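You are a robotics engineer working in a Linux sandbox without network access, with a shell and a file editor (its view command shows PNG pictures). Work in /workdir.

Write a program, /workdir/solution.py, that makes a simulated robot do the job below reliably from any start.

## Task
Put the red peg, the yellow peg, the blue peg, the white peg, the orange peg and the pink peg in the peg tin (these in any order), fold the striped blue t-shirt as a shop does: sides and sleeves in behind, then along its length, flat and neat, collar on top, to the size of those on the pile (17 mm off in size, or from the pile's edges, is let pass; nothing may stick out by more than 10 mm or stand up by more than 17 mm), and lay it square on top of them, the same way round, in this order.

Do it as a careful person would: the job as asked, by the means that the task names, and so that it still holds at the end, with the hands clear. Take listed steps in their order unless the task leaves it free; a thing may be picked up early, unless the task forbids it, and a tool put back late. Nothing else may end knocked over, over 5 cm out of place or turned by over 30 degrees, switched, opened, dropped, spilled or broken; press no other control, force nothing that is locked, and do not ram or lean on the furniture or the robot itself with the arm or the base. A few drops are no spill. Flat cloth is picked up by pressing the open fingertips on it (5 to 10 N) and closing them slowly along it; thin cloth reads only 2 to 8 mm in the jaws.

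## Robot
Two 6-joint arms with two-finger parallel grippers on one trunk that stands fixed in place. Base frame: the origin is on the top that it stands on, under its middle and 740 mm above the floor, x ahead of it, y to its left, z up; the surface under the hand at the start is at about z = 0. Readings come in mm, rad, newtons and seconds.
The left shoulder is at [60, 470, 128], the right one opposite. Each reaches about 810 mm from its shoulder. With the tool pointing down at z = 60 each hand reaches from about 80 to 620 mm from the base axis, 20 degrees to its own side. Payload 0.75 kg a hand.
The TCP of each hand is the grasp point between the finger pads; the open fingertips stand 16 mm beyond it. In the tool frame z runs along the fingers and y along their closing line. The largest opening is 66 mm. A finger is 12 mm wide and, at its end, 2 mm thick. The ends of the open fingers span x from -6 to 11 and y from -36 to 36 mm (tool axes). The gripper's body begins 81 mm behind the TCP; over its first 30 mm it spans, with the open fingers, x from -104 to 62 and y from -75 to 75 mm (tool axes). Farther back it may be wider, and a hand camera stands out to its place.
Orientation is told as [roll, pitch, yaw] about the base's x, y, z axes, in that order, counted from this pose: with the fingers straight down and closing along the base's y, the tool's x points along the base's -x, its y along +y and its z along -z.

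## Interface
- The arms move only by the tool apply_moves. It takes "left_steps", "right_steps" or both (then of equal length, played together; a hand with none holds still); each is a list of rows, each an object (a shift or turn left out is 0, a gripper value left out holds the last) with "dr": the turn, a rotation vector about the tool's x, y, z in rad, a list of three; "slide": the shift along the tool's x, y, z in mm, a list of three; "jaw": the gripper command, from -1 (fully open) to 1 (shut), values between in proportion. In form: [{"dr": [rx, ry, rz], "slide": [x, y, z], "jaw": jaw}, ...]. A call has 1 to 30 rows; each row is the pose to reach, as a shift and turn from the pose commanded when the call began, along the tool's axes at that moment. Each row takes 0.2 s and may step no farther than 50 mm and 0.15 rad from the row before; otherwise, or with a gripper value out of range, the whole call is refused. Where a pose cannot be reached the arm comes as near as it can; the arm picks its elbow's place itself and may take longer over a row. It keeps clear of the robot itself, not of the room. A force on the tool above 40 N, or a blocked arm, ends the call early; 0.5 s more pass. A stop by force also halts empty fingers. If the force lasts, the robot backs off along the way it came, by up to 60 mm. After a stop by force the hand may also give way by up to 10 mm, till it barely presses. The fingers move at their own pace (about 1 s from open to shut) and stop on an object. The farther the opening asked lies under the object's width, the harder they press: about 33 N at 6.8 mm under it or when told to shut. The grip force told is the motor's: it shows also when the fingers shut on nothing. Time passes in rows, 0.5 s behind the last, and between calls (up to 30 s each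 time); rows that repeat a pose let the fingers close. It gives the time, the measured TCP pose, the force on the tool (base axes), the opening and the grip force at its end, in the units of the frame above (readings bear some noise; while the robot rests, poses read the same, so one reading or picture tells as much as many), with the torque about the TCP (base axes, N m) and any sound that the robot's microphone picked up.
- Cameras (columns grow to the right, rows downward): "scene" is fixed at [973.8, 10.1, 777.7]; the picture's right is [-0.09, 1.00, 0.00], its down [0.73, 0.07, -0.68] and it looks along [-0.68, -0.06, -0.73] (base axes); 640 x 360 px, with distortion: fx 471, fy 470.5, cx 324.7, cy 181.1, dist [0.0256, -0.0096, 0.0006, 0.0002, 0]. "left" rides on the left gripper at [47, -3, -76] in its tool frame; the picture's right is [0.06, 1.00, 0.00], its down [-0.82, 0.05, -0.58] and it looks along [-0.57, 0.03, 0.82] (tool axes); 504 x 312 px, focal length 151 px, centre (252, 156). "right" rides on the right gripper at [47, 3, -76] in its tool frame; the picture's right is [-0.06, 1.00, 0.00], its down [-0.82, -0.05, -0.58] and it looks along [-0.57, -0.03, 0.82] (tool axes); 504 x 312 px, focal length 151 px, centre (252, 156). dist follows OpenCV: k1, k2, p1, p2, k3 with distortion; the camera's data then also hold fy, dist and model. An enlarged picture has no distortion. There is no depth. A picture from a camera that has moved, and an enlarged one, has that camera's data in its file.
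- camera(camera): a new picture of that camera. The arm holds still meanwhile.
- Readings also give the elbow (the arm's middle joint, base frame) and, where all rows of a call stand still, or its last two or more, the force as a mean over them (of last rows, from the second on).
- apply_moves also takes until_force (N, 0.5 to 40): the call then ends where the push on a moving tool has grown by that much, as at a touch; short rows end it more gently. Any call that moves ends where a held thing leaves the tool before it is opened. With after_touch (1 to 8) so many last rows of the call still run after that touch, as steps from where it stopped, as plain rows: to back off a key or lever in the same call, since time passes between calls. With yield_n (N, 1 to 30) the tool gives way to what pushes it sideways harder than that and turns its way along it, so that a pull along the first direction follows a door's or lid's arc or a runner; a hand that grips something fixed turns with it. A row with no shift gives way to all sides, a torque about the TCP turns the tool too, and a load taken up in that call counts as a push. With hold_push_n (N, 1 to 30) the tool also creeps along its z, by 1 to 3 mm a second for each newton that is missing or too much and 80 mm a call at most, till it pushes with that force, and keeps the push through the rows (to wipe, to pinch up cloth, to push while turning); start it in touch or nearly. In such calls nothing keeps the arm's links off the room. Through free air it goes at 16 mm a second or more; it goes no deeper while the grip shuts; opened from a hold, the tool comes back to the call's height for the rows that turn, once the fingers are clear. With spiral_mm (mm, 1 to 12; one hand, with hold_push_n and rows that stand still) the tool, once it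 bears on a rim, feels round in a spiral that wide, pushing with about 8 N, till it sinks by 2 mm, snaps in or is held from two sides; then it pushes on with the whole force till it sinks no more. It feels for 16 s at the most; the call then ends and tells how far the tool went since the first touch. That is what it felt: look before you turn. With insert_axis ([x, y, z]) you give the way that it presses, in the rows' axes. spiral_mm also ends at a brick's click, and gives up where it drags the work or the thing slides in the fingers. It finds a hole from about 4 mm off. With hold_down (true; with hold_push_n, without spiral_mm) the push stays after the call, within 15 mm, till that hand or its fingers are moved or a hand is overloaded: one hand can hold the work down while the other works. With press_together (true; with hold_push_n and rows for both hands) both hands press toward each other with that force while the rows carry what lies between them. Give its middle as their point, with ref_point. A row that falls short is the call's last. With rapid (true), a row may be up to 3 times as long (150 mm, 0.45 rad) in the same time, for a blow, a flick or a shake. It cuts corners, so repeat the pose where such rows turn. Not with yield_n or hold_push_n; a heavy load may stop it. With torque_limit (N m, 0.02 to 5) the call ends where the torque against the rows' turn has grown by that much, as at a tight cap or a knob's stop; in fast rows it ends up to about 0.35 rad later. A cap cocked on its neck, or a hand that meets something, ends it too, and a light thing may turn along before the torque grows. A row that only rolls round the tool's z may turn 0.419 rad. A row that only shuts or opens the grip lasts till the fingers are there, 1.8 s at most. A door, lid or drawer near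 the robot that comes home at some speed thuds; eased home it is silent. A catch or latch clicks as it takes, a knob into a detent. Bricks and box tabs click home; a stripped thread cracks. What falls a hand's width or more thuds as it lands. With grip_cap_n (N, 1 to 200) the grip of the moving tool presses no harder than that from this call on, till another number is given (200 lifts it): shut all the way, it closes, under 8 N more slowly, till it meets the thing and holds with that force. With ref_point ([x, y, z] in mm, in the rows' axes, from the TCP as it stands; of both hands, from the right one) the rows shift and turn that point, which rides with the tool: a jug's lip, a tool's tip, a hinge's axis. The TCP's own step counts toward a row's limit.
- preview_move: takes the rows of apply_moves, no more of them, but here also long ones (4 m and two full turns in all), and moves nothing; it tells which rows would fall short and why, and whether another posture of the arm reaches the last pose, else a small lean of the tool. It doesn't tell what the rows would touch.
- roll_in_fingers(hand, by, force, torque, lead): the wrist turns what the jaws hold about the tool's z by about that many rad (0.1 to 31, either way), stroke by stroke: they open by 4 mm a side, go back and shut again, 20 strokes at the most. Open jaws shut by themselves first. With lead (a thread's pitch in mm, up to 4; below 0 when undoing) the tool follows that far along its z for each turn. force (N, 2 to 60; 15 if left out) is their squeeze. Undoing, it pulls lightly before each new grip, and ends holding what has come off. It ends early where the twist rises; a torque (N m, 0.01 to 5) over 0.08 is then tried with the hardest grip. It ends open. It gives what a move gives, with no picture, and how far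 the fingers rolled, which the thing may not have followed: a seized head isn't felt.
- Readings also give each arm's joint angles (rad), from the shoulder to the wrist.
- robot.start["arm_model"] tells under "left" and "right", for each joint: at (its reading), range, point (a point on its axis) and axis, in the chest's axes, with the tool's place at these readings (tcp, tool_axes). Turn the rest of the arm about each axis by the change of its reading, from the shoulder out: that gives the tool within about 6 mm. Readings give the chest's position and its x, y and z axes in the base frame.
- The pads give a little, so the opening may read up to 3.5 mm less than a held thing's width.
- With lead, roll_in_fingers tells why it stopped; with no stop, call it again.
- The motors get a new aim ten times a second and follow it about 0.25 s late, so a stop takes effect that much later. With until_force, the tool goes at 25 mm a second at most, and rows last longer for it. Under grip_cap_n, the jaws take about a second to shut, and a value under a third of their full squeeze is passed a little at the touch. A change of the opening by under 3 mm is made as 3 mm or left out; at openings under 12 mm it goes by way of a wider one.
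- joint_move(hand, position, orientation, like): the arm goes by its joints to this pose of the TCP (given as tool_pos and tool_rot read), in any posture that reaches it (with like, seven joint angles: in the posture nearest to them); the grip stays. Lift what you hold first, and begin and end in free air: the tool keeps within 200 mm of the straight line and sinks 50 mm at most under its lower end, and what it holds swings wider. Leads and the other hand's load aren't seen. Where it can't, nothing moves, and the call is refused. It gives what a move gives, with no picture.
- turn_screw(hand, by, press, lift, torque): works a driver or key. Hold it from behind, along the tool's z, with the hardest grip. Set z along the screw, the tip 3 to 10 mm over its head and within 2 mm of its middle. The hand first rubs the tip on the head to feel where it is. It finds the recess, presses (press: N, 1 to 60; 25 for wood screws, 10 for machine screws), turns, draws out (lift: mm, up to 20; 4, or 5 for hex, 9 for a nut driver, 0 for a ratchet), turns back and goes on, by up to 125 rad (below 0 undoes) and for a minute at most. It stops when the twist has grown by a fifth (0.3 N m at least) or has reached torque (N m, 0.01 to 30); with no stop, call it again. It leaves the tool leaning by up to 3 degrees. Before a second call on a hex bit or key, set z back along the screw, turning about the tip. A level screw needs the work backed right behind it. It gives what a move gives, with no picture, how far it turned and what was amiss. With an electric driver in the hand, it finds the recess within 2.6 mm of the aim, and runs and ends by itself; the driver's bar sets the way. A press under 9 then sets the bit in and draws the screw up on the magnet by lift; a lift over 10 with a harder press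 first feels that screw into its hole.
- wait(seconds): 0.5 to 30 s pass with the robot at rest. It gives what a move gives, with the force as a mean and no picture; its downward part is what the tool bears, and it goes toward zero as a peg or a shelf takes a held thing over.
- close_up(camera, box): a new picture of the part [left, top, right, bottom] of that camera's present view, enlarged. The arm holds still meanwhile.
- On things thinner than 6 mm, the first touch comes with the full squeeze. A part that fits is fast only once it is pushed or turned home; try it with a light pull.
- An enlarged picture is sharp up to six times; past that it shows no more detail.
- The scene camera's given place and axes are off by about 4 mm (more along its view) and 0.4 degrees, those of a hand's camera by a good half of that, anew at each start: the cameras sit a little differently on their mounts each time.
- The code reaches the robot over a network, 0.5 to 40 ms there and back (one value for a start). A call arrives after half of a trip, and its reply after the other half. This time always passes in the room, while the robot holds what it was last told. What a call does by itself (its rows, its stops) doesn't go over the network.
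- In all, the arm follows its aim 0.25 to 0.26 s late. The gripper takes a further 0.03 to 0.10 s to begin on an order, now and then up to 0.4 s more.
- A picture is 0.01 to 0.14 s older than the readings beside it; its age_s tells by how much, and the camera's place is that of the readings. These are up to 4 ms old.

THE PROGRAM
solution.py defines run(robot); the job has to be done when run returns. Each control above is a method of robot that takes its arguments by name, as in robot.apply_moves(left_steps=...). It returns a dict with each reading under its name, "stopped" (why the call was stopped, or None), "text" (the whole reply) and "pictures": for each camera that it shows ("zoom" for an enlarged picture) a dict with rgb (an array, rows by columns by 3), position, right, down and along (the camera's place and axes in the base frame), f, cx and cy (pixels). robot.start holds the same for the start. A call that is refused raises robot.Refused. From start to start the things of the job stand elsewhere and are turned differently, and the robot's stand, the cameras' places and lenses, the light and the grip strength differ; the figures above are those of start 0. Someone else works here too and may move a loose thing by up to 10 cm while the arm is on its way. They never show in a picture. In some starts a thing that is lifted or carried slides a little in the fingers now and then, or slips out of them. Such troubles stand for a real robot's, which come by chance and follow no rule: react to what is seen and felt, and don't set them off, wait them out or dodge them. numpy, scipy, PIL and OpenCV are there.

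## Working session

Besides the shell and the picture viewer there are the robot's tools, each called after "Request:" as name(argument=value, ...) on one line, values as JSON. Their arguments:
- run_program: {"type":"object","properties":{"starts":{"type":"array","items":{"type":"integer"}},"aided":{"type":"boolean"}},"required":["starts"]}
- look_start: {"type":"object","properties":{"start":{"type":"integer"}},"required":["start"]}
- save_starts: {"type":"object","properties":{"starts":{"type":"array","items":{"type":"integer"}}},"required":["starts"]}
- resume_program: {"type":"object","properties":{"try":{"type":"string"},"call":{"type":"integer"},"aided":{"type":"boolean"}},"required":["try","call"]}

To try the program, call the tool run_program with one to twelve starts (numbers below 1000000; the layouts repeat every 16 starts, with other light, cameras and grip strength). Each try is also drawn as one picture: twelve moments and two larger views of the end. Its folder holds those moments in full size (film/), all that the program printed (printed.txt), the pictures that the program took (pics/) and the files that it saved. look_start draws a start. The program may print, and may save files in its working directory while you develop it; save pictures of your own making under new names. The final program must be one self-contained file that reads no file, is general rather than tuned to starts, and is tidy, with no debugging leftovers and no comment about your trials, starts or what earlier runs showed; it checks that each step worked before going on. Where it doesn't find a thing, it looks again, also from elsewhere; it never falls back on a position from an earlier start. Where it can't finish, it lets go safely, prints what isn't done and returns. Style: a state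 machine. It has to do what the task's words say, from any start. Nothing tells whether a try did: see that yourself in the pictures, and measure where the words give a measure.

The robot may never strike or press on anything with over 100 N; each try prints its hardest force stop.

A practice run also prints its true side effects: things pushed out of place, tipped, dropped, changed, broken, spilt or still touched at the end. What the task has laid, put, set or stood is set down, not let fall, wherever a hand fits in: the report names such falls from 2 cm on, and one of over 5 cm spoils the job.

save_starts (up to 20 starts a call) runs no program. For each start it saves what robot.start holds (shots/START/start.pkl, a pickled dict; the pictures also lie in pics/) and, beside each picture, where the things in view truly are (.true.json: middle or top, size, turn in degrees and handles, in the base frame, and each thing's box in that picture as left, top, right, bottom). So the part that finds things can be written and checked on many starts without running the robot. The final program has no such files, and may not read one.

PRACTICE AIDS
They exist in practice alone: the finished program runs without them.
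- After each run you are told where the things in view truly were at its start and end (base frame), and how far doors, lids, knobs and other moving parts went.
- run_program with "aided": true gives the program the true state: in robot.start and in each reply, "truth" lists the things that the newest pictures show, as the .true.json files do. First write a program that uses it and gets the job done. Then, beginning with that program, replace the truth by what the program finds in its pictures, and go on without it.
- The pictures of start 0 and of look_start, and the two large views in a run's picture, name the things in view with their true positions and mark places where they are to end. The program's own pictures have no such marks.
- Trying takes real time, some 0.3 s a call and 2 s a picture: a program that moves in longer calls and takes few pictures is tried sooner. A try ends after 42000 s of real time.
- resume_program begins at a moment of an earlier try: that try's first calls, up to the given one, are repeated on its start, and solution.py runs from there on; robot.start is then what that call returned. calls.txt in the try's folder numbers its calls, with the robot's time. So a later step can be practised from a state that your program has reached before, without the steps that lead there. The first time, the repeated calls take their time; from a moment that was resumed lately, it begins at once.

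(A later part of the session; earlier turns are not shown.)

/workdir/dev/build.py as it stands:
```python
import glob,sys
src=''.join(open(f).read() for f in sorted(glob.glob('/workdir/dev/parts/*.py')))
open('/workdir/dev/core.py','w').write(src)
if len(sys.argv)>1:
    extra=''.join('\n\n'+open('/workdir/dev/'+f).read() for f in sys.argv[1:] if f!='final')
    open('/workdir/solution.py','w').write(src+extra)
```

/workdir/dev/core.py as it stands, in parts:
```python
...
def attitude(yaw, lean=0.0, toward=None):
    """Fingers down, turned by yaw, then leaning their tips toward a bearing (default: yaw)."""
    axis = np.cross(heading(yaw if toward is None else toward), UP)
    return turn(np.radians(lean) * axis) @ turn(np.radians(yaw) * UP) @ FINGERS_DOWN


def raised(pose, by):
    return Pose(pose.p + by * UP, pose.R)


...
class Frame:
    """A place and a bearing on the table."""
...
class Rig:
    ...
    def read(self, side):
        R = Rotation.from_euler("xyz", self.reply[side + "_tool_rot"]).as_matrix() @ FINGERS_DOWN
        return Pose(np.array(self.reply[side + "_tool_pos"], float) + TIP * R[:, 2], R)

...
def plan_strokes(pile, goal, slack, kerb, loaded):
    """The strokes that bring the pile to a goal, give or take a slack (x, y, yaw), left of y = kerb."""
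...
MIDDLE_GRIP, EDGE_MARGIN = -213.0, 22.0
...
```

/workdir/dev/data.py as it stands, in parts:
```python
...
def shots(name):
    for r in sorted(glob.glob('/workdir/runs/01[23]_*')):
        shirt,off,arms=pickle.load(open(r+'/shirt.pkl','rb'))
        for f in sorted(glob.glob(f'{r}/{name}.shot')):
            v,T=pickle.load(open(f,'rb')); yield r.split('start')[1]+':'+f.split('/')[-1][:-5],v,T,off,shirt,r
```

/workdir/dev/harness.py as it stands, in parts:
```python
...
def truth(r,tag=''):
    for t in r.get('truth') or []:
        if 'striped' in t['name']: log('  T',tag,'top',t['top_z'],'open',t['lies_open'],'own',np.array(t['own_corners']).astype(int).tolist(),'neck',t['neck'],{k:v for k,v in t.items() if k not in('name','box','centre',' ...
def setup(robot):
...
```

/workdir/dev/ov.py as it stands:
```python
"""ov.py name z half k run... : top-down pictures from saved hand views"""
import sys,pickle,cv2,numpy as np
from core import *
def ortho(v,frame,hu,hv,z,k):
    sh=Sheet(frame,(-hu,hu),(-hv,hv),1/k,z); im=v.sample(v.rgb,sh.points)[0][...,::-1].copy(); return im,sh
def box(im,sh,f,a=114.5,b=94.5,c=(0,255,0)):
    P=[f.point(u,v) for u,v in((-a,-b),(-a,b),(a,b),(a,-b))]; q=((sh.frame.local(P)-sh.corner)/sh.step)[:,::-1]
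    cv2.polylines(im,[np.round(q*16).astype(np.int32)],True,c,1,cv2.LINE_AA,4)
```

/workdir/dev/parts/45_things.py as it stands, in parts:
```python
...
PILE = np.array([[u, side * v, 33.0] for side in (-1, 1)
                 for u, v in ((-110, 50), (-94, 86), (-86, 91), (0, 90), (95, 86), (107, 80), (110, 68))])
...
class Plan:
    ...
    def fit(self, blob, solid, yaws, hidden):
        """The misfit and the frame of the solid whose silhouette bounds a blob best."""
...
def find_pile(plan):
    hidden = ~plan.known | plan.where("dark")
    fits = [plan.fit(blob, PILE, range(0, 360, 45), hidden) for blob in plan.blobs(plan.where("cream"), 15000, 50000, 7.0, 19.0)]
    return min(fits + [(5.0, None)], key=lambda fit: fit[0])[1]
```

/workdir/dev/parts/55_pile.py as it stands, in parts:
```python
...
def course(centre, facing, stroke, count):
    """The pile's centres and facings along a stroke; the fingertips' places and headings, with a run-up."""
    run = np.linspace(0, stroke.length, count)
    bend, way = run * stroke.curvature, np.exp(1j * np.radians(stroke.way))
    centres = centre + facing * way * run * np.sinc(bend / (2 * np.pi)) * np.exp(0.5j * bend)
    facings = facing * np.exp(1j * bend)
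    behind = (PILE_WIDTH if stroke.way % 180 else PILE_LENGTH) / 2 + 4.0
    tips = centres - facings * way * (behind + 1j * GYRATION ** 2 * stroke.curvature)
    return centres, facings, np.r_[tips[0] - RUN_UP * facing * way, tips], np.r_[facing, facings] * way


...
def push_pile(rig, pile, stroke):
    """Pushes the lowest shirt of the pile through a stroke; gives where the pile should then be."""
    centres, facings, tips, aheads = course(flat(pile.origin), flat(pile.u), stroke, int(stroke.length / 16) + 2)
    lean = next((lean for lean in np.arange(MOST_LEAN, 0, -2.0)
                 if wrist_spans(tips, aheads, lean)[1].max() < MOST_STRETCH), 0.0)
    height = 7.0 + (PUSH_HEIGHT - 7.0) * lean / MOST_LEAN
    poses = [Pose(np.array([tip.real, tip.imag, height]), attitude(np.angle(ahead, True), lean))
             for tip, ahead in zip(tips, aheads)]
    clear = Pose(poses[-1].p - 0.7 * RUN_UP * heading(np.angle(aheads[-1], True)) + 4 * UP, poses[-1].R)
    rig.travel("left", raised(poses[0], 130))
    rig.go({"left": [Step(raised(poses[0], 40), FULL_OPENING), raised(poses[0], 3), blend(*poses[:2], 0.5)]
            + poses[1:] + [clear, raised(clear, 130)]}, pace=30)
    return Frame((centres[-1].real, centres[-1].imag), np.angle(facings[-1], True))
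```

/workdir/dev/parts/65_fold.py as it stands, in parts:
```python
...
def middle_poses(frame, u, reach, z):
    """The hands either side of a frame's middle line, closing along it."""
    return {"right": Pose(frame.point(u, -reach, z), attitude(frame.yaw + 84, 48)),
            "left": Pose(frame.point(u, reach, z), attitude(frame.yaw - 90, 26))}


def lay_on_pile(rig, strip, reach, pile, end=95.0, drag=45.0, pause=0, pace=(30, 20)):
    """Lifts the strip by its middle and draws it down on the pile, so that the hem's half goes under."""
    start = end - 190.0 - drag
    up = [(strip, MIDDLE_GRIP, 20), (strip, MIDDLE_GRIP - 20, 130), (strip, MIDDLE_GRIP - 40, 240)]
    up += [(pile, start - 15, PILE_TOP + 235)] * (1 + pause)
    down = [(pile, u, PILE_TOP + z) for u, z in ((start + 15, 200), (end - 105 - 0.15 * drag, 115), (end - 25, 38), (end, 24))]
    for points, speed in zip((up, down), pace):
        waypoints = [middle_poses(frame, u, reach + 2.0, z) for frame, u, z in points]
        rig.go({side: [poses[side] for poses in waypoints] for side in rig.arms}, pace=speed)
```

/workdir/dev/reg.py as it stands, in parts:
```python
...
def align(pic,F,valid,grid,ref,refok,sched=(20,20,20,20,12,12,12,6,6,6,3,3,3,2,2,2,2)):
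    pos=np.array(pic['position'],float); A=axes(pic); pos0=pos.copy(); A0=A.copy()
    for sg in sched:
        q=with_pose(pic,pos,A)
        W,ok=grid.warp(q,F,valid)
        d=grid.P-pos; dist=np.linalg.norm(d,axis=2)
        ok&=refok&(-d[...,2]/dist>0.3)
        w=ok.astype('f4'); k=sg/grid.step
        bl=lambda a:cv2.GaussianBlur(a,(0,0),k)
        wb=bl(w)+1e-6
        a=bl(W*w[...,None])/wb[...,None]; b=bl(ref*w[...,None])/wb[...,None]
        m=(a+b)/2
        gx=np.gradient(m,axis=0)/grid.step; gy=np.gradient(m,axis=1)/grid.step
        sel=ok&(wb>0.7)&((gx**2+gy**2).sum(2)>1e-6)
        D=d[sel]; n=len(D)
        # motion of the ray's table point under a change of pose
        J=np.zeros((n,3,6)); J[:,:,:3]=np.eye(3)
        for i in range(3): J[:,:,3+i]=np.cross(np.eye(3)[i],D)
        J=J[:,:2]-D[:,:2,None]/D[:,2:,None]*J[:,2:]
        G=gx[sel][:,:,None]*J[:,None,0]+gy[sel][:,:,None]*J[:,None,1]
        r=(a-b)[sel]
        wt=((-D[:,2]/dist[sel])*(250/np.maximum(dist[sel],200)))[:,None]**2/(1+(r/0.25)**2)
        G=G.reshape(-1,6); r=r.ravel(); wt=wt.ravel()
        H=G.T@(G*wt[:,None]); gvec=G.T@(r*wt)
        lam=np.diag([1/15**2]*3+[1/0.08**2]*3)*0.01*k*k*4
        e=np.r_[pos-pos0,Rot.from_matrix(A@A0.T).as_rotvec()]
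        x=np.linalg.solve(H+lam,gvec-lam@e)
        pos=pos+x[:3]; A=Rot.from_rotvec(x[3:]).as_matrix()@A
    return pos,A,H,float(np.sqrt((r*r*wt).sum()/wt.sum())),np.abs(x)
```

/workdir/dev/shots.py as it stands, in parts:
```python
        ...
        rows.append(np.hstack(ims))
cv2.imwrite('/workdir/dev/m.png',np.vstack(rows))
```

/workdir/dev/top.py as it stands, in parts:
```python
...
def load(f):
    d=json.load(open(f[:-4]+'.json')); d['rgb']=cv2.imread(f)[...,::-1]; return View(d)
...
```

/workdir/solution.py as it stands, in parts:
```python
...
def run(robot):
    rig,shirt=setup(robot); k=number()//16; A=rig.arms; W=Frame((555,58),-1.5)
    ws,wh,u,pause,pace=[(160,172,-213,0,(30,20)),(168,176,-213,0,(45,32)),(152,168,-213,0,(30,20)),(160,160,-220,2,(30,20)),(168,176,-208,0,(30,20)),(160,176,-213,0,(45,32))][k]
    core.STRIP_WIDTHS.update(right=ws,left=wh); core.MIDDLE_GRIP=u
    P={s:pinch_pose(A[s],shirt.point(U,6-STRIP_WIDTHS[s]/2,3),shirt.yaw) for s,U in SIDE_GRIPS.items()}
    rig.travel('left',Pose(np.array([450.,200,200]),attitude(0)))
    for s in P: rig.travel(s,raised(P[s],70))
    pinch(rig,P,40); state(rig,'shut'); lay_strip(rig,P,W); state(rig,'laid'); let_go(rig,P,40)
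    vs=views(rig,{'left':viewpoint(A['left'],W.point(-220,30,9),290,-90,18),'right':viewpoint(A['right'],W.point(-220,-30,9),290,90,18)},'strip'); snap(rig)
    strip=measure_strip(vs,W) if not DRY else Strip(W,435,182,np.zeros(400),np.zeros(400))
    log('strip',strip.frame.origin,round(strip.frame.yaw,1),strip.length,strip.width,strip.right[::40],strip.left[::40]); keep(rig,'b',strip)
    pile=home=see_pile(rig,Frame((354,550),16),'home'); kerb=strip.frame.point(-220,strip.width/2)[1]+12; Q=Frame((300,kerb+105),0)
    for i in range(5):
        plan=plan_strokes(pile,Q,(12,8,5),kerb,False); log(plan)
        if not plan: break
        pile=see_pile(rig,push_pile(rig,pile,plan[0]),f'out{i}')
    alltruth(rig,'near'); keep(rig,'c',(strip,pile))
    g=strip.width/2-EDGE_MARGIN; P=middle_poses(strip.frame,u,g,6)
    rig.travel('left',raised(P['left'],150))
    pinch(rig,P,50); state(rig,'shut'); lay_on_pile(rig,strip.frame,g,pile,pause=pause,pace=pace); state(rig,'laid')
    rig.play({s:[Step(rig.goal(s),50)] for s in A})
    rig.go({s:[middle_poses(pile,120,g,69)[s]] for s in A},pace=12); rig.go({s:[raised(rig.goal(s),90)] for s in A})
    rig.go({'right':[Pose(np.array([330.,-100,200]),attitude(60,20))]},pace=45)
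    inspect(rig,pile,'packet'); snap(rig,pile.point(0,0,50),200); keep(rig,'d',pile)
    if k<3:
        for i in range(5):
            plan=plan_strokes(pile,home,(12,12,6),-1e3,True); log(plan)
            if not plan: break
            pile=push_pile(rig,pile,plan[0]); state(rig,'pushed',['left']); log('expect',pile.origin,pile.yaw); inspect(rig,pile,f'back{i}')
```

```bash
cd /workdir/runs; for r in 12 44 76 92; do echo == $r; grep -vE "^   \[|keep|^\[" 014_start$r/log.txt | cut -c1-175 | grep -vE "  P |T  top"; done; tail -32 014_start28/log.txt | cut -c1-200| grep -E "left_|File.*solution|strip|home"; cd ../dev; cat > tops.py <<'EOF'
"""tops.py name[,name] k run... : packets from above, with the pile's box and the 17 mm band"""
import sys,pickle,glob,cv2,numpy as np,os
from ov import *
names=sys.argv[1].split(','); k=float(sys.argv[2]); ims=[]
for pat in sys.argv[3:]:
    for r in sorted(glob.glob('/workdir/runs/'+pat)):
        for n in names:
            if not os.path.exists(f'{r}/{n}.top'): continue
            v,f=pickle.load(open(f'{r}/{n}.top','rb')); im,sh=ortho(v,f,150,130,55,k); box(im,sh,f); box(im,sh,f,131.5,111.5,(0,0,255)); box(im,sh,f,97.5,77.5,(0,0,255))
            cv2.putText(im,r.split('start')[1]+' '+n,(3,14),0,.5,(0,0,0)); ims.append(im)
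c=min(len(ims),max(1,int(1700/ims[0].shape[1])))
while len(ims)%c: ims.append(np.zeros_like(ims[0]))
cv2.imwrite('/workdir/dev/m.png',np.vstack([np.hstack(ims[i:i+c]) for i in range(0,len(ims),c)]))
EOF
python3 tops.py packet,back0,back1 1.6 '014*'
```

```text
== 12
shut t=10.4 rt=99 l p=[543.4  27.9   6.9] e=[-0.7 -1.9  3.9] er=[ 0.  -0.8 -0.3] F=[ 1.8 -2.5  9.5] w=3.2
shut t=10.4 rt=99 r p=[162.4  32.4   2.3] e=[-0.7  0.5 -0.7] er=[ 0.1 -0.1  0.2] F=[ 0.   0.6 12.4] w=7.5
laid t=23.1 rt=445 l p=[533.4  -9.4  14.7] e=[0.2 1.1 2.7] er=[-0.2 -0.3 -0.1] F=[-11.3  17.5   3.1] w=3.2
laid t=23.1 rt=445 r p=[153.1   5.1  10.1] e=[ 4.6 -0.6 -1.9] er=[-0.3 -0.3 -0.4] F=[ 1.4 14.1 -2.2] w=3.2
strip [561.6  60.9   0. ] -0.5 424.0 162.0 [-78. -87. -80. -80. -81. -82. -81. -82. -81. -80.] [82. 80. 80. 81. 81. 82. 82. 81. 80. 78.]
home (array([343.1, 549.2,   0. ]), 17.8) guess [354. 550.   0.] 16.0
out0 (array([402.9, 281.7,   0. ]), 3.6) guess [391.7 262.3   0. ] 1.4
out1 (array([310.5, 279.9,   0. ]), 1.5) guess [300.  278.3   0. ] 0.2
out2 (array([312.4, 271. ,   0. ]), 1.4) guess [310.8 260.9   0. ] 0.5
out3 (array([312.3, 270.4,   0. ]), 1.5) guess [312.6 261.    0. ] 1.0
  T near top 25.0 open 0.46 own [[558, 36, 4], [552, 42, 2], [213, -25, 2], [227, 114, 5]] neck [128.0, 57.0, 2.0] 
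shut t=76.7 rt=738 l p=[348.8 120.3   6.2] e=[-0.3 -1.6  0.2] er=[-0.3  0.3  0.1] F=[-1.   1.5 13. ] w=6.5
shut t=76.7 rt=738 r p=[347.5   4.    9.4] e=[-0.5  0.1  3.4] er=[ 0.3  0.3 -0.5] F=[-1.3 -0.3 10.2] w=6.2
laid t=85.1 rt=979 l p=[407.4 331.9  65.1] e=[ 1.7 -2.1 -0.9] er=[-0.1  0.2 -0.1] F=[-8.   0.4 -0.1] w=6.2
laid t=85.1 rt=979 r p=[408.3 215.4  75.7] e=[-0.6  3.4  9.7] er=[ 1.1 -0.5  0. ] F=[-2.5 -1.4  4.2] w=6.0
  T packet top 74.0 open 0.27 own [[242, 207, 47], [245, 283, 45], [264, 213, 54], [277, 320, 63]] neck [215.0, 257.0, 43.0] 
pushed t=100.4 rt=1158 l p=[255.7 265.6 145.1] e=[1.2 0.8 0.6] er=[-0.2 -0.6 -0.1] F=[ 1.   1.5 -5.6] w=66.0
expect [392.3 273.3   0. ] 2.5774616630581395
  T back0 top 75.0 open 0.28 own [[315, 209, 47], [317, 285, 45], [337, 215, 54], [349, 323, 63]] neck [287.0, 258.0, 43.0] 
pushed t=114.5 rt=1278 l p=[386.3 440.9 142.2] e=[-1.6  1.6 -1.7] er=[ 0.4  0.5 -0.3] F=[ 0.4  0.  -6. ] w=66.0
expect [343.1 549.    0. ] 17.692383709418536
  T back1 top 75.0 open 0.28 own [[285, 455, 47], [270, 530, 45], [305, 467, 54], [292, 574, 63]] neck [247.0, 497.0, 43.0] 
== 44
shut t=11.0 rt=124 l p=[542.7  32.3   6.8] e=[-1.4  0.5  3.8] er=[ 0.3 -0.9 -0.6] F=[ 4.7 -4.7 13.9] w=4.5
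shut t=11.0 rt=124 r p=[160.8  36.7   2.1] e=[-2.2  0.9 -0.9] er=[ 0.2  0.3 -0. ] F=[-0.3  4.1 12.1] w=3.7
laid t=23.4 rt=462 l p=[532.4  -5.3  14.4] e=[-0.8  3.2  2.4] er=[ 0.2 -0.3 -0.1] F=[-10.8  15.7   2.5] w=4.2
laid t=23.4 rt=462 r p=[152.1  10.3   8.9] e=[ 3.5  0.7 -3.1] er=[-0.1 -0.1 -0.7] F=[ 1.9 13.  -1.4] w=3.5
strip [564.1  62.9   0. ] -0.1 418.5 168.0 [-72. -90. -83. -77. -81. -84. -85. -86. -85. -88.] [80. 78. 78. 83. 86. 87. 87. 85. 81. 81.]
home (array([349. , 550.8,   0. ]), 17.2) guess [354. 550.   0.] 16.0
out0 (array([398.5, 284.6,   0. ]), 4.0) guess [395.9 265.7   0. ] 1.5
out1 (array([315.1, 284.4,   0. ]), 0.8) guess [300. 281.   0.] 0.2
out2 (array([316.8, 279. ,   0. ]), 0.5) guess [315.3 264.4   0. ] 0.5
out3 (array([312. , 279.9,   0. ]), 0.5) guess [299.9 278.8   0. ] 0.3
out4 (array([313.1, 279.2,   0. ]), 0.0) guess [312.1 264.3   0. ] 0.1
  T near top 26.0 open 0.46 own [[559, 40, 2], [556, 55, 2], [218, -31, 3], [222, 103, 5]] neck [128.0, 64.0, 2.0] 
shut t=84.5 rt=801 l p=[351.4 123.6   6.3] e=[ 0.2 -1.6  0.3] er=[-0.4  0.2 -0.1] F=[-4.3  2.2 10.8] w=6.7
shut t=84.5 rt=801 r p=[346.6   4.7   9.2] e=[-4.4  3.4  3.2] er=[0.6 0.5 0.3] F=[-3.9 -2.5 12.1] w=6.2
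laid t=92.9 rt=1034 l p=[409.  341.4  65. ] e=[ 0.9 -1.8 -1. ] er=[-0.4  0.2 -0.3] F=[-8.5 -0.7  0.1] w=6.7
laid t=92.9 rt=1034 r p=[407.3 219.4  75.1] e=[-0.7  4.2  9.1] er=[ 0.9 -0.3 -0. ] F=[-2.3 -1.   4. ] w=3.5
  T packet top 74.0 open 0.29 own [[254, 220, 52], [259, 325, 50], [252, 236, 45], [253, 326, 56]] neck [211.0, 292.0, 43.0] 
pushed t=108.1 rt=1203 l p=[255.5 275.1 145.8] e=[1.3 0.3 1.3] er=[-0.2 -0.4 -0.2] F=[ 0.   0.1 -6.2] w=65.6
expect [392.2 279.9   0. ] 1.1225176696801906
  T back0 top 74.0 open 0.29 own [[330, 214, 52], [333, 320, 50], [328, 230, 45], [328, 321, 56]] neck [285.0, 286.0, 43.0] 
pushed t=121.9 rt=1340 l p=[393.2 441.6 142.4] e=[ 0.1  1.  -1.8] er=[ 0.2  0.4 -0.1] F=[-0.2  0.  -5. ] w=65.6
expect [348.9 550.6   0. ] 17.045423334440777
  T back1 top 74.0 open 0.3 own [[305, 467, 52], [283, 570, 50], [299, 482, 45], [278, 570, 56]] neck [245.0, 526.0, 43.0] 
== 76
shut t=10.9 rt=103 l p=[544.3  24.1   7.3] e=[ 0.1 -3.7  4.3] er=[ 0.1 -0.9 -0.7] F=[-5.5  5.6 10.9] w=4.2
shut t=10.9 rt=103 r p=[161.2  28.8   2.2] e=[-1.9  1.  -0.8] er=[ 0.2  0.2 -0.2] F=[-0.4  0.2 11.2] w=3.4
laid t=24.0 rt=468 l p=[534.7 -13.7  14.6] e=[ 1.5 -1.2  2.6] er=[ 0.  -0.3 -0.3] F=[-11.9  17.4   3. ] w=4.0
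laid t=24.0 rt=468 r p=[151.5   1.6   9.3] e=[ 3.1 -0.  -2.7] er=[-0.2 -0.2 -0.5] F=[ 2.3 13.  -1.7] w=3.2
strip [567.7  63.8   0. ] -0.2 423.0 168.0 [-84. -87. -83. -83. -83. -84. -83. -85. -85. -88.] [83. 84. 84. 85. 85. 85. 84. 84. 83. 82.]
home (array([345.9, 551.5,   0. ]), 17.4) guess [354. 550.   0.] 16.0
out0 (array([400.8, 290.7,   0. ]), 4.3) guess [393.  266.9   0. ] 1.4
out1 (array([314.2, 286.5,   0. ]), 1.5) guess [300.  286.6   0. ] 0.3
out2 (array([316.7, 283.7,   0. ]), 2.0) guess [314.5 265.6   0. ] 0.3
out3 (array([316.9, 282. ,   0. ]), 2.0) guess [317.3 265.8   0. ] 1.3
out4 (array([316.7, 281.8,   0. ]), 1.9) guess [317.4 265.8   0. ] 1.4
  T near top 24.0 open 0.47 own [[556, 37, 2], [555, 54, 2], [215, -22, 1], [220, 124, 6]] neck [130.0, 65.0, 2.0] 
shut t=83.9 rt=796 l p=[359.5 125.9   6.3] e=[-0.4 -0.6  0.3] er=[-0.4  0.1  0.2] F=[-3.1  3.2 10.3] w=7.8
shut t=83.9 rt=796 r p=[360.4   4.4   9.8] e=[1.  1.8 3.8] er=[ 0.7  0.2 -0.4] F=[ 0.7  0.3 12.4] w=7.2
laid t=92.3 rt=1049 l p=[409.9 346.4  65.9] e=[ 0.4 -2.6 -0.1] er=[-0.1  0.4  0. ] F=[-9.1  0.   0.9] w=7.0
laid t=92.3 rt=1049 r p=[414.2 225.5  77.2] e=[ 0.3  4.5 11.2] er=[ 1.1 -0.7  0. ] F=[-0.3  1.5  3.7] w=6.8
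  T packet top 76.0 open 0.3 own [[272, 224, 47], [257, 292, 46], [258, 232, 43], [262, 314, 59]] neck [214.0, 271.0, 43.0] 
== 92
shut t=10.5 rt=116 l p=[545.2  24.1   7.1] e=[ 1.1 -3.7  4.1] er=[ 0.2 -0.9 -0.5] F=[-8.9  9.1 12.6] w=7.4
shut t=10.5 rt=116 r p=[162.   32.1   2.4] e=[-1.2  0.3 -0.6] er=[ 0.  -0.1 -0.1] F=[-0.7  4.3 11.9] w=8.0
laid t=23.1 rt=467 l p=[535.4 -13.9  14.7] e=[ 2.2 -1.4  2.7] er=[ 0.2 -0.3 -0.2] F=[-11.7  17.9   2.1] w=2.9
laid t=23.1 rt=467 r p=[152.1   4.8  10.3] e=[ 3.6 -0.8 -1.7] er=[-0.5 -0.2 -0.7] F=[ 2.8 14.1 -2.4] w=3.2
strip [564.8  58.1   0. ] -1.1 417.0 170.0 [-80. -84. -83. -83. -85. -86. -86. -87. -86. -87.] [84. 82. 82. 82. 84. 85. 84. 87. 90. 90.]
home (array([352.2, 552. ,   0. ]), 17.5) guess [354. 550.   0.] 16.0
out0 (array([405.5, 284.9,   0. ]), 4.0) guess [400.5 266.    0. ] 1.6
out1 (array([318.6, 283.5,   0. ]), 1.5) guess [300. 281.   0.] 0.2
out2 (array([320.5, 280.1,   0. ]), 1.1) guess [319.  264.6   0. ] 1.0
out3 (array([320.4, 280.5,   0. ]), 1.6) guess [320.7 264.6   0. ] 0.8
out4 (array([320.2, 279.9,   0. ]), 0.9) guess [320.8 264.6   0. ] 1.2
  T near top 24.0 open 0.48 own [[561, 35, 2], [560, 61, 2], [215, -20, 1], [226, 119, 4]] neck [131.0, 56.0, 2.0] 
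shut t=82.4 rt=783 l p=[351.4 123.9   6.2] e=[-1.6 -1.3  0.2] er=[-0.5  0.   0.1] F=[-1.6  1.3 11.1] w=7.0
shut t=82.4 rt=783 r p=[351.9  -0.5   9.9] e=[1.3 0.2 3.9] er=[ 0.5  0.2 -0.5] F=[-2.5 -4.5 12. ] w=6.5
laid t=88.6 rt=959 l p=[414.5 345.7  63.8] e=[ 0.4 -0.8 -2.2] er=[-0.3  0.2 -0.2] F=[-8.3  0.   0.4] w=6.2
laid t=88.6 rt=959 r p=[415.  221.7  74.4] e=[-1.3  5.2  8.4] er=[ 0.8 -0.2  0.1] F=[-3.5 -2.2  4.1] w=6.1
  T packet top 78.0 open 0.29 own [[248, 237, 47], [250, 307, 47], [275, 236, 54], [263, 295, 53]] neck [225.0, 270.0, 43.0] 
  File "solution.py", line 28, in run
left_tool_pos: [467.5, 576.2, 230.4]
left_tool_rot: [-0.016, -0.457, -2.366]
left_contact_force: [-18.2, -6.6, -11.1]
left_ft_torque: [0.46, -1.32, 0.4]
left_gripper_width: 39.9
left_gripper_force: 0.1
left_joint angles: [-0.337, 0.543, 0.0, 0.841, 0.211, 2.171, -2.625]
left_elbow: [254.0, 538.0, 354.1]
```

View /workdir/dev/m.png

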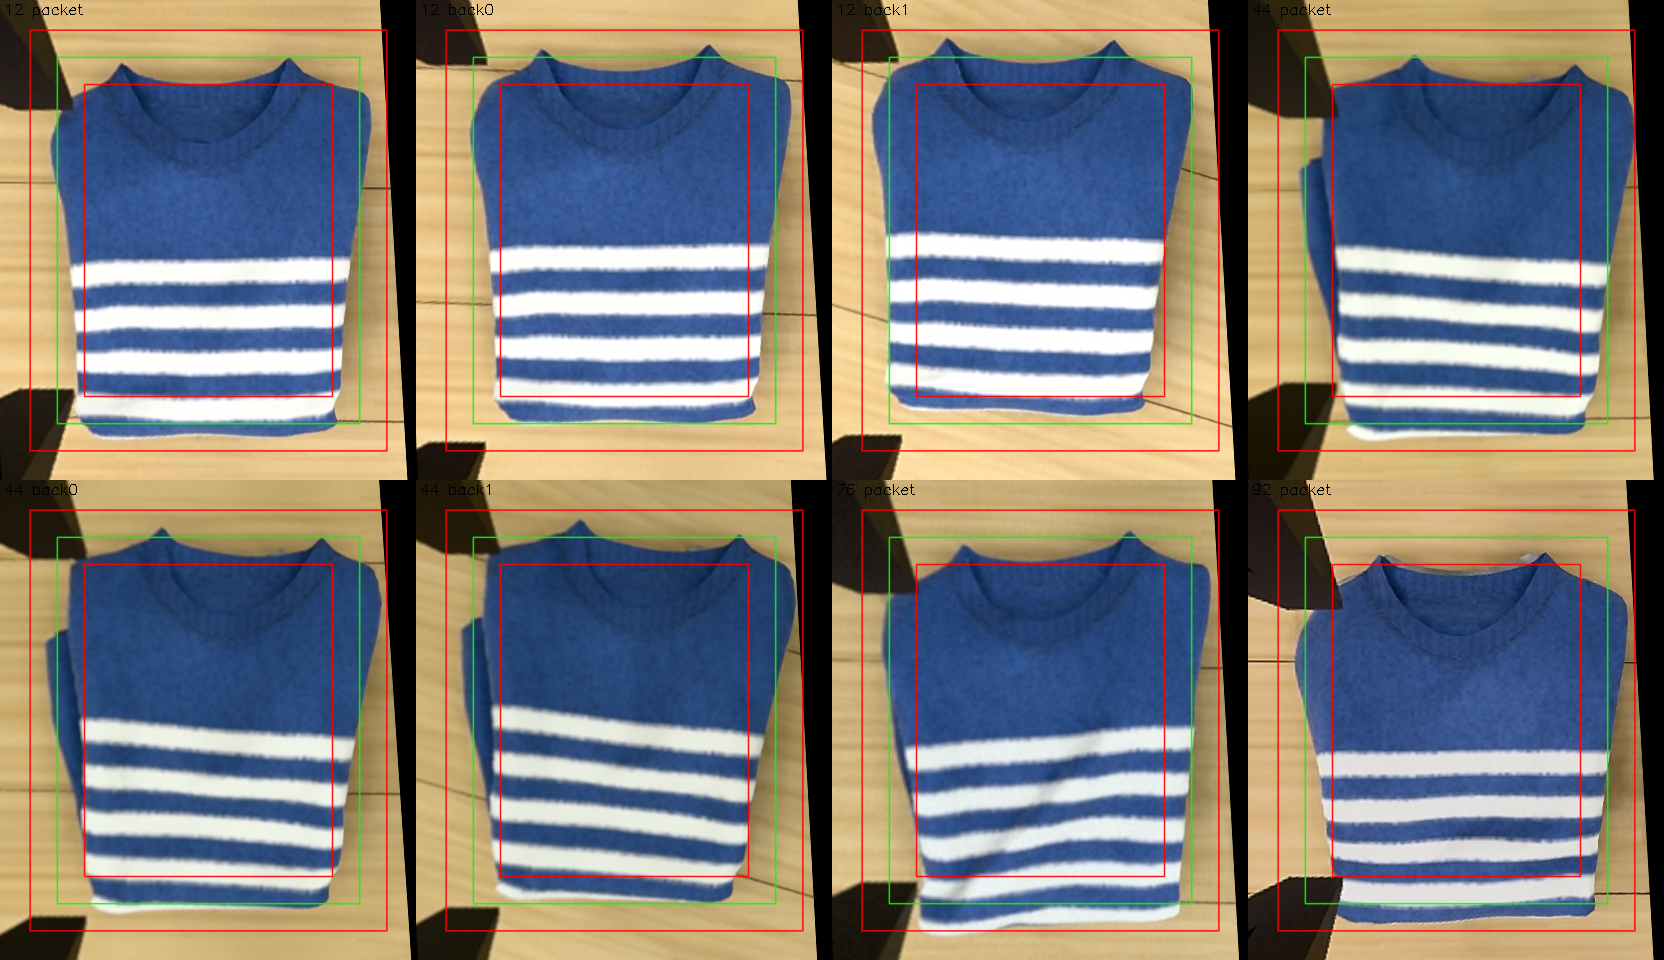

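```bash
cd /workdir/runs; grep -E "  P |^home|^out" 014_start12/log.txt | cut -c1-120; grep -E "  P near" 014_start{44,76,92}/log.txt; cut -c1-260 014_start28/log.txt | sed -n '8,24p'; tail -5 014_start28/calls.txt | cut -c1-300; grep -n "left_joint\|row\|short" 014_start28/log.txt | cut -c1-250 | tail -4; head -2 014_start12/log.txt; head -3 012_start0/log.txt;  head -4 013_start12/log.txt
```

```text
home (array([343.1, 549.2,   0. ]), 17.8) guess [354. 550.   0.] 16.0
out0 (array([402.9, 281.7,   0. ]), 3.6) guess [391.7 262.3   0. ] 1.4
out1 (array([310.5, 279.9,   0. ]), 1.5) guess [300.  278.3   0. ] 0.2
out2 (array([312.4, 271. ,   0. ]), 1.4) guess [310.8 260.9   0. ] 0.5
out3 (array([312.3, 270.4,   0. ]), 1.5) guess [312.6 261.    0. ] 1.0
  P near folded cream t-shirt [315.0, 261.0, 31.0] 90.0
  P near folded red t-shirt [310.0, 262.0, 10.0] 91.0
  P packet folded cream t-shirt [315.0, 261.0, 31.0] 90.0
  P packet folded red t-shirt [310.0, 262.0, 10.0] 91.0
  P back0 folded cream t-shirt [387.0, 264.0, 31.0] 91.0
  P back0 folded red t-shirt [382.0, 264.0, 10.0] 91.0
  P back1 folded cream t-shirt [343.0, 526.0, 31.0] 104.0
  P back1 folded red t-shirt [338.0, 521.0, 10.0] 104.0
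014_start44/log.txt:  P near folded cream t-shirt [311.0, 270.0, 31.0] 89.0
014_start44/log.txt:  P near folded red t-shirt [307.0, 269.0, 10.0] 89.0
014_start76/log.txt:  P near folded cream t-shirt [315.0, 270.0, 31.0] 90.0
014_start76/log.txt:  P near folded red t-shirt [310.0, 267.0, 10.0] 90.0
014_start92/log.txt:  P near folded cream t-shirt [315.0, 270.0, 31.0] 91.0
014_start92/log.txt:  P near folded red t-shirt [311.0, 268.0, 10.0] 90.0
strip [567.3  61.5   0. ] -0.5 417.0 163.0 [-83. -83. -80. -81. -82. -82. -81. -81. -82. -85.] [81. 82. 82. 82. 82. 82. 81. 81. 80. 79.]
keep b t 29.4
home (array([349.9, 551.8,   0. ]), 200.0) guess [354. 550.   0.] 16.0
[Stroke(way=0, length=np.float64(84.33784150845032), curvature=np.float64(-0.001338486667144088)), Stroke(way=-90, length=np.float64(449.99999406722566), curvature=np.float64(0.0035620773337394604)), Stroke(way=0, length=np.float64(349.93354465321846), curvatu
Traceback (most recent call last):
  File "/workdir/dev/core.py", line 287, in travel
    self.jump(side, pose)
    ~~~~~~~~~^^^^^^^^^^^^
  File "/workdir/dev/core.py", line 225, in jump
    self.reply = self.robot.joint_move(
                 ~~~~~~~~~~~~~~~~~~~~~^
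16 29.4 s camera
17 29.4 s close_up
18 31.5 s joint_move
19 31.5 s camera
20 35.0 s apply_moves
49:    raise Trouble("a hand fell short of its goal: " + self.reply["text"][:600])
50:core.Trouble: a hand fell short of its goal: clock: 35.0
57:left_joint angles: [-0.337, 0.543, 0.0, 0.841, 0.211, 2.171, -2.625]
59:left hand out of reach, approached as far as the arm can: row 12 (row 12: joint 5 at its end (1 is at the shoulder); short by 7.0 mm and 0.052 rad)
   [-0.  -0.3  0.7  3.6  1.8 -1.4] [ 0.5 -0.5 -2. ] [ 1.4 -0.5  1.9]
   [-0.5 -0.1 -0.2  4.4 -1.6 -1.6] [-0.8 -0.7 -3.1] [0.5 0.7 2.5]
cal 12 [1.1 0.9 0.4 0.7 0.1 2.1 1.  1.7 0.3 0.7 3.  2.9] [569.6 201.1   0. ] -0.15070435756916856
   [-0.8 -0.4  0.2  2.9 -0.9 -0.1] [-1.2 -0.3 -2. ] [1.7 0.1 2.1]
   [-0.3 -0.2 -0.3  0.9 -0.1  0.3] [-0.7 -0.7 -1.5] [ 1.5 -2.1  0.7]
   [-0.  -0.3  0.7  3.6  1.8 -1.4] [ 0.5 -0.5 -2. ] [ 1.4 -0.5  1.9]
   [-0.5 -0.1 -0.2  4.4 -1.6 -1.6] [-0.8 -0.7 -3.1] [0.5 0.7 2.5]
offset [-0.2 10.5  0. ]
home cream [354.0, 540.0, 31.0] 106.0 red ([345.0, 529.0, 10.0], 104.0) err [0. 0.] 0.0
```

```bash
cd /workdir/dev; python3 - <<'EOF'
import json,glob,numpy as np
for n in range(16):
    T=json.load(open(glob.glob(f'/workdir/shots/{n}/pics/*scene.true.json')[0]))['things']
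    P=np.array([t['centre'] for t in T if t['name']=='peg']); s=[t for t in T if 'striped' in t['name']][0]; tin=[t for t in T if t['name']=='peg tin'][0]
    print(n,'pegs',len(P),'ymax',P[:,1].max(),'xmax',P[:,0].max(),'hem',np.mean(s['own_corners'][:2],0)[:2],'tin',tin['centre'][:2],tin['yaw'])
p='parts/55_pile.py'; s=open(p).read()
s=s.replace("+ poses[1:] + [clear, raised(clear, 130)]}, pace=30)","+ poses[1:] + [poses[-1]] * 2 + [clear, raised(clear, 130)]}, pace=30)")
s=s.replace("/ 2 + 4.0\n","/ 2 + 1.0\n")
open(p,'w').write(s)
p='parts/45_things.py'; s=open(p).read()
s=s.replace("plan.fit(blob, PILE, range(0, 360, 45), hidden)","plan.fit(blob, PILE, (-40, 0, 40), hidden)")
open(p,'w').write(s)
p='parts/65_fold.py'; s=open(p).read()
s=s.replace('attitude(frame.yaw - 90, 26))}','attitude(frame.yaw - 90, 26 if reach > 39 else 32))}').replace("end=95.0","end=87.0")
open(p,'w').write(s)
EOF
python3 build.py
```

```text
0 pegs 6 ymax -13.0 xmax 577.0 hem [565.5 199.5] tin [216.0, -165.0] 92.0
1 pegs 6 ymax -62.0 xmax 572.0 hem [544.5 142.5] tin [210.0, -227.0] 117.0
2 pegs 6 ymax -18.0 xmax 567.0 hem [565.5 199.5] tin [279.0, -174.0] 126.0
3 pegs 6 ymax -23.0 xmax 570.0 hem [565.5 199.5] tin [292.0, -224.0] 122.0
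4 pegs 6 ymax -28.0 xmax 564.0 hem [565.5 199.5] tin [201.0, -198.0] 83.0
5 pegs 6 ymax -67.0 xmax 620.0 hem [615.5 149.5] tin [282.0, -254.0] 125.0
6 pegs 6 ymax -66.0 xmax 584.0 hem [569.5 139.5] tin [319.0, -237.0] 55.0
7 pegs 6 ymax -167.0 xmax 627.0 hem [615.5  99.5] tin [334.0, -294.0] 100.0
8 pegs 6 ymax -81.0 xmax 578.0 hem [565.5 199.5] tin [223.0, -184.0] 65.0
9 pegs 6 ymax -67.0 xmax 638.0 hem [598. 139.] tin [250.0, -209.0] 102.0
10 pegs 6 ymax -28.0 xmax 565.0 hem [565.5 199.5] tin [200.0, -184.0] 89.0
11 pegs 6 ymax -59.0 xmax 555.0 hem [565.  199.5] tin [293.0, -233.0] 61.0
12 pegs 6 ymax -155.0 xmax 578.0 hem [565.5  99.5] tin [244.0, -294.0] 93.0
13 pegs 6 ymax -67.0 xmax 624.0 hem [638.5 146.5] tin [357.0, -237.0] 78.0
14 pegs 6 ymax -15.0 xmax 586.0 hem [565.  199.5] tin [265.0, -208.0] 89.0
15 pegs 6 ymax -72.0 xmax 570.0 hem [565.5 149.5] tin [174.0, -209.0] 83.0
```

```bash
cd /workdir; python3 - <<'EOF'
s=open('solution.py').read()
i=s.index("    ws,wh,u,pause,pace="); j=s.index("    core.STRIP_WIDTHS")
s=s[:i]+"    ws,wh,u,pause,pace=180,186,-216,0,(30,20); g=(32,40,48,56)[k%4]\n"+s[j:]
s=s.replace("g=strip.width/2-EDGE_MARGIN; ","").replace("if k<3:","if 0:").replace("for i in range(5):\n        plan=plan_strokes(pile,Q","for i in range(3):\n        plan=plan_strokes(pile,Q")
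s=s.replace("Q=Frame((300,kerb+105),0)","Q=Frame((295,kerb+103),0)")
open('solution.py','w').write(s)
EOF
cd dev; python3 dry.py 12 60
```

```text
12 ok 44 calls 75 s 10 pics /tmp/tmpnb1wdczj_start12
60 ok 44 calls 75 s 10 pics /tmp/tmpxprxkj5k_start60
```

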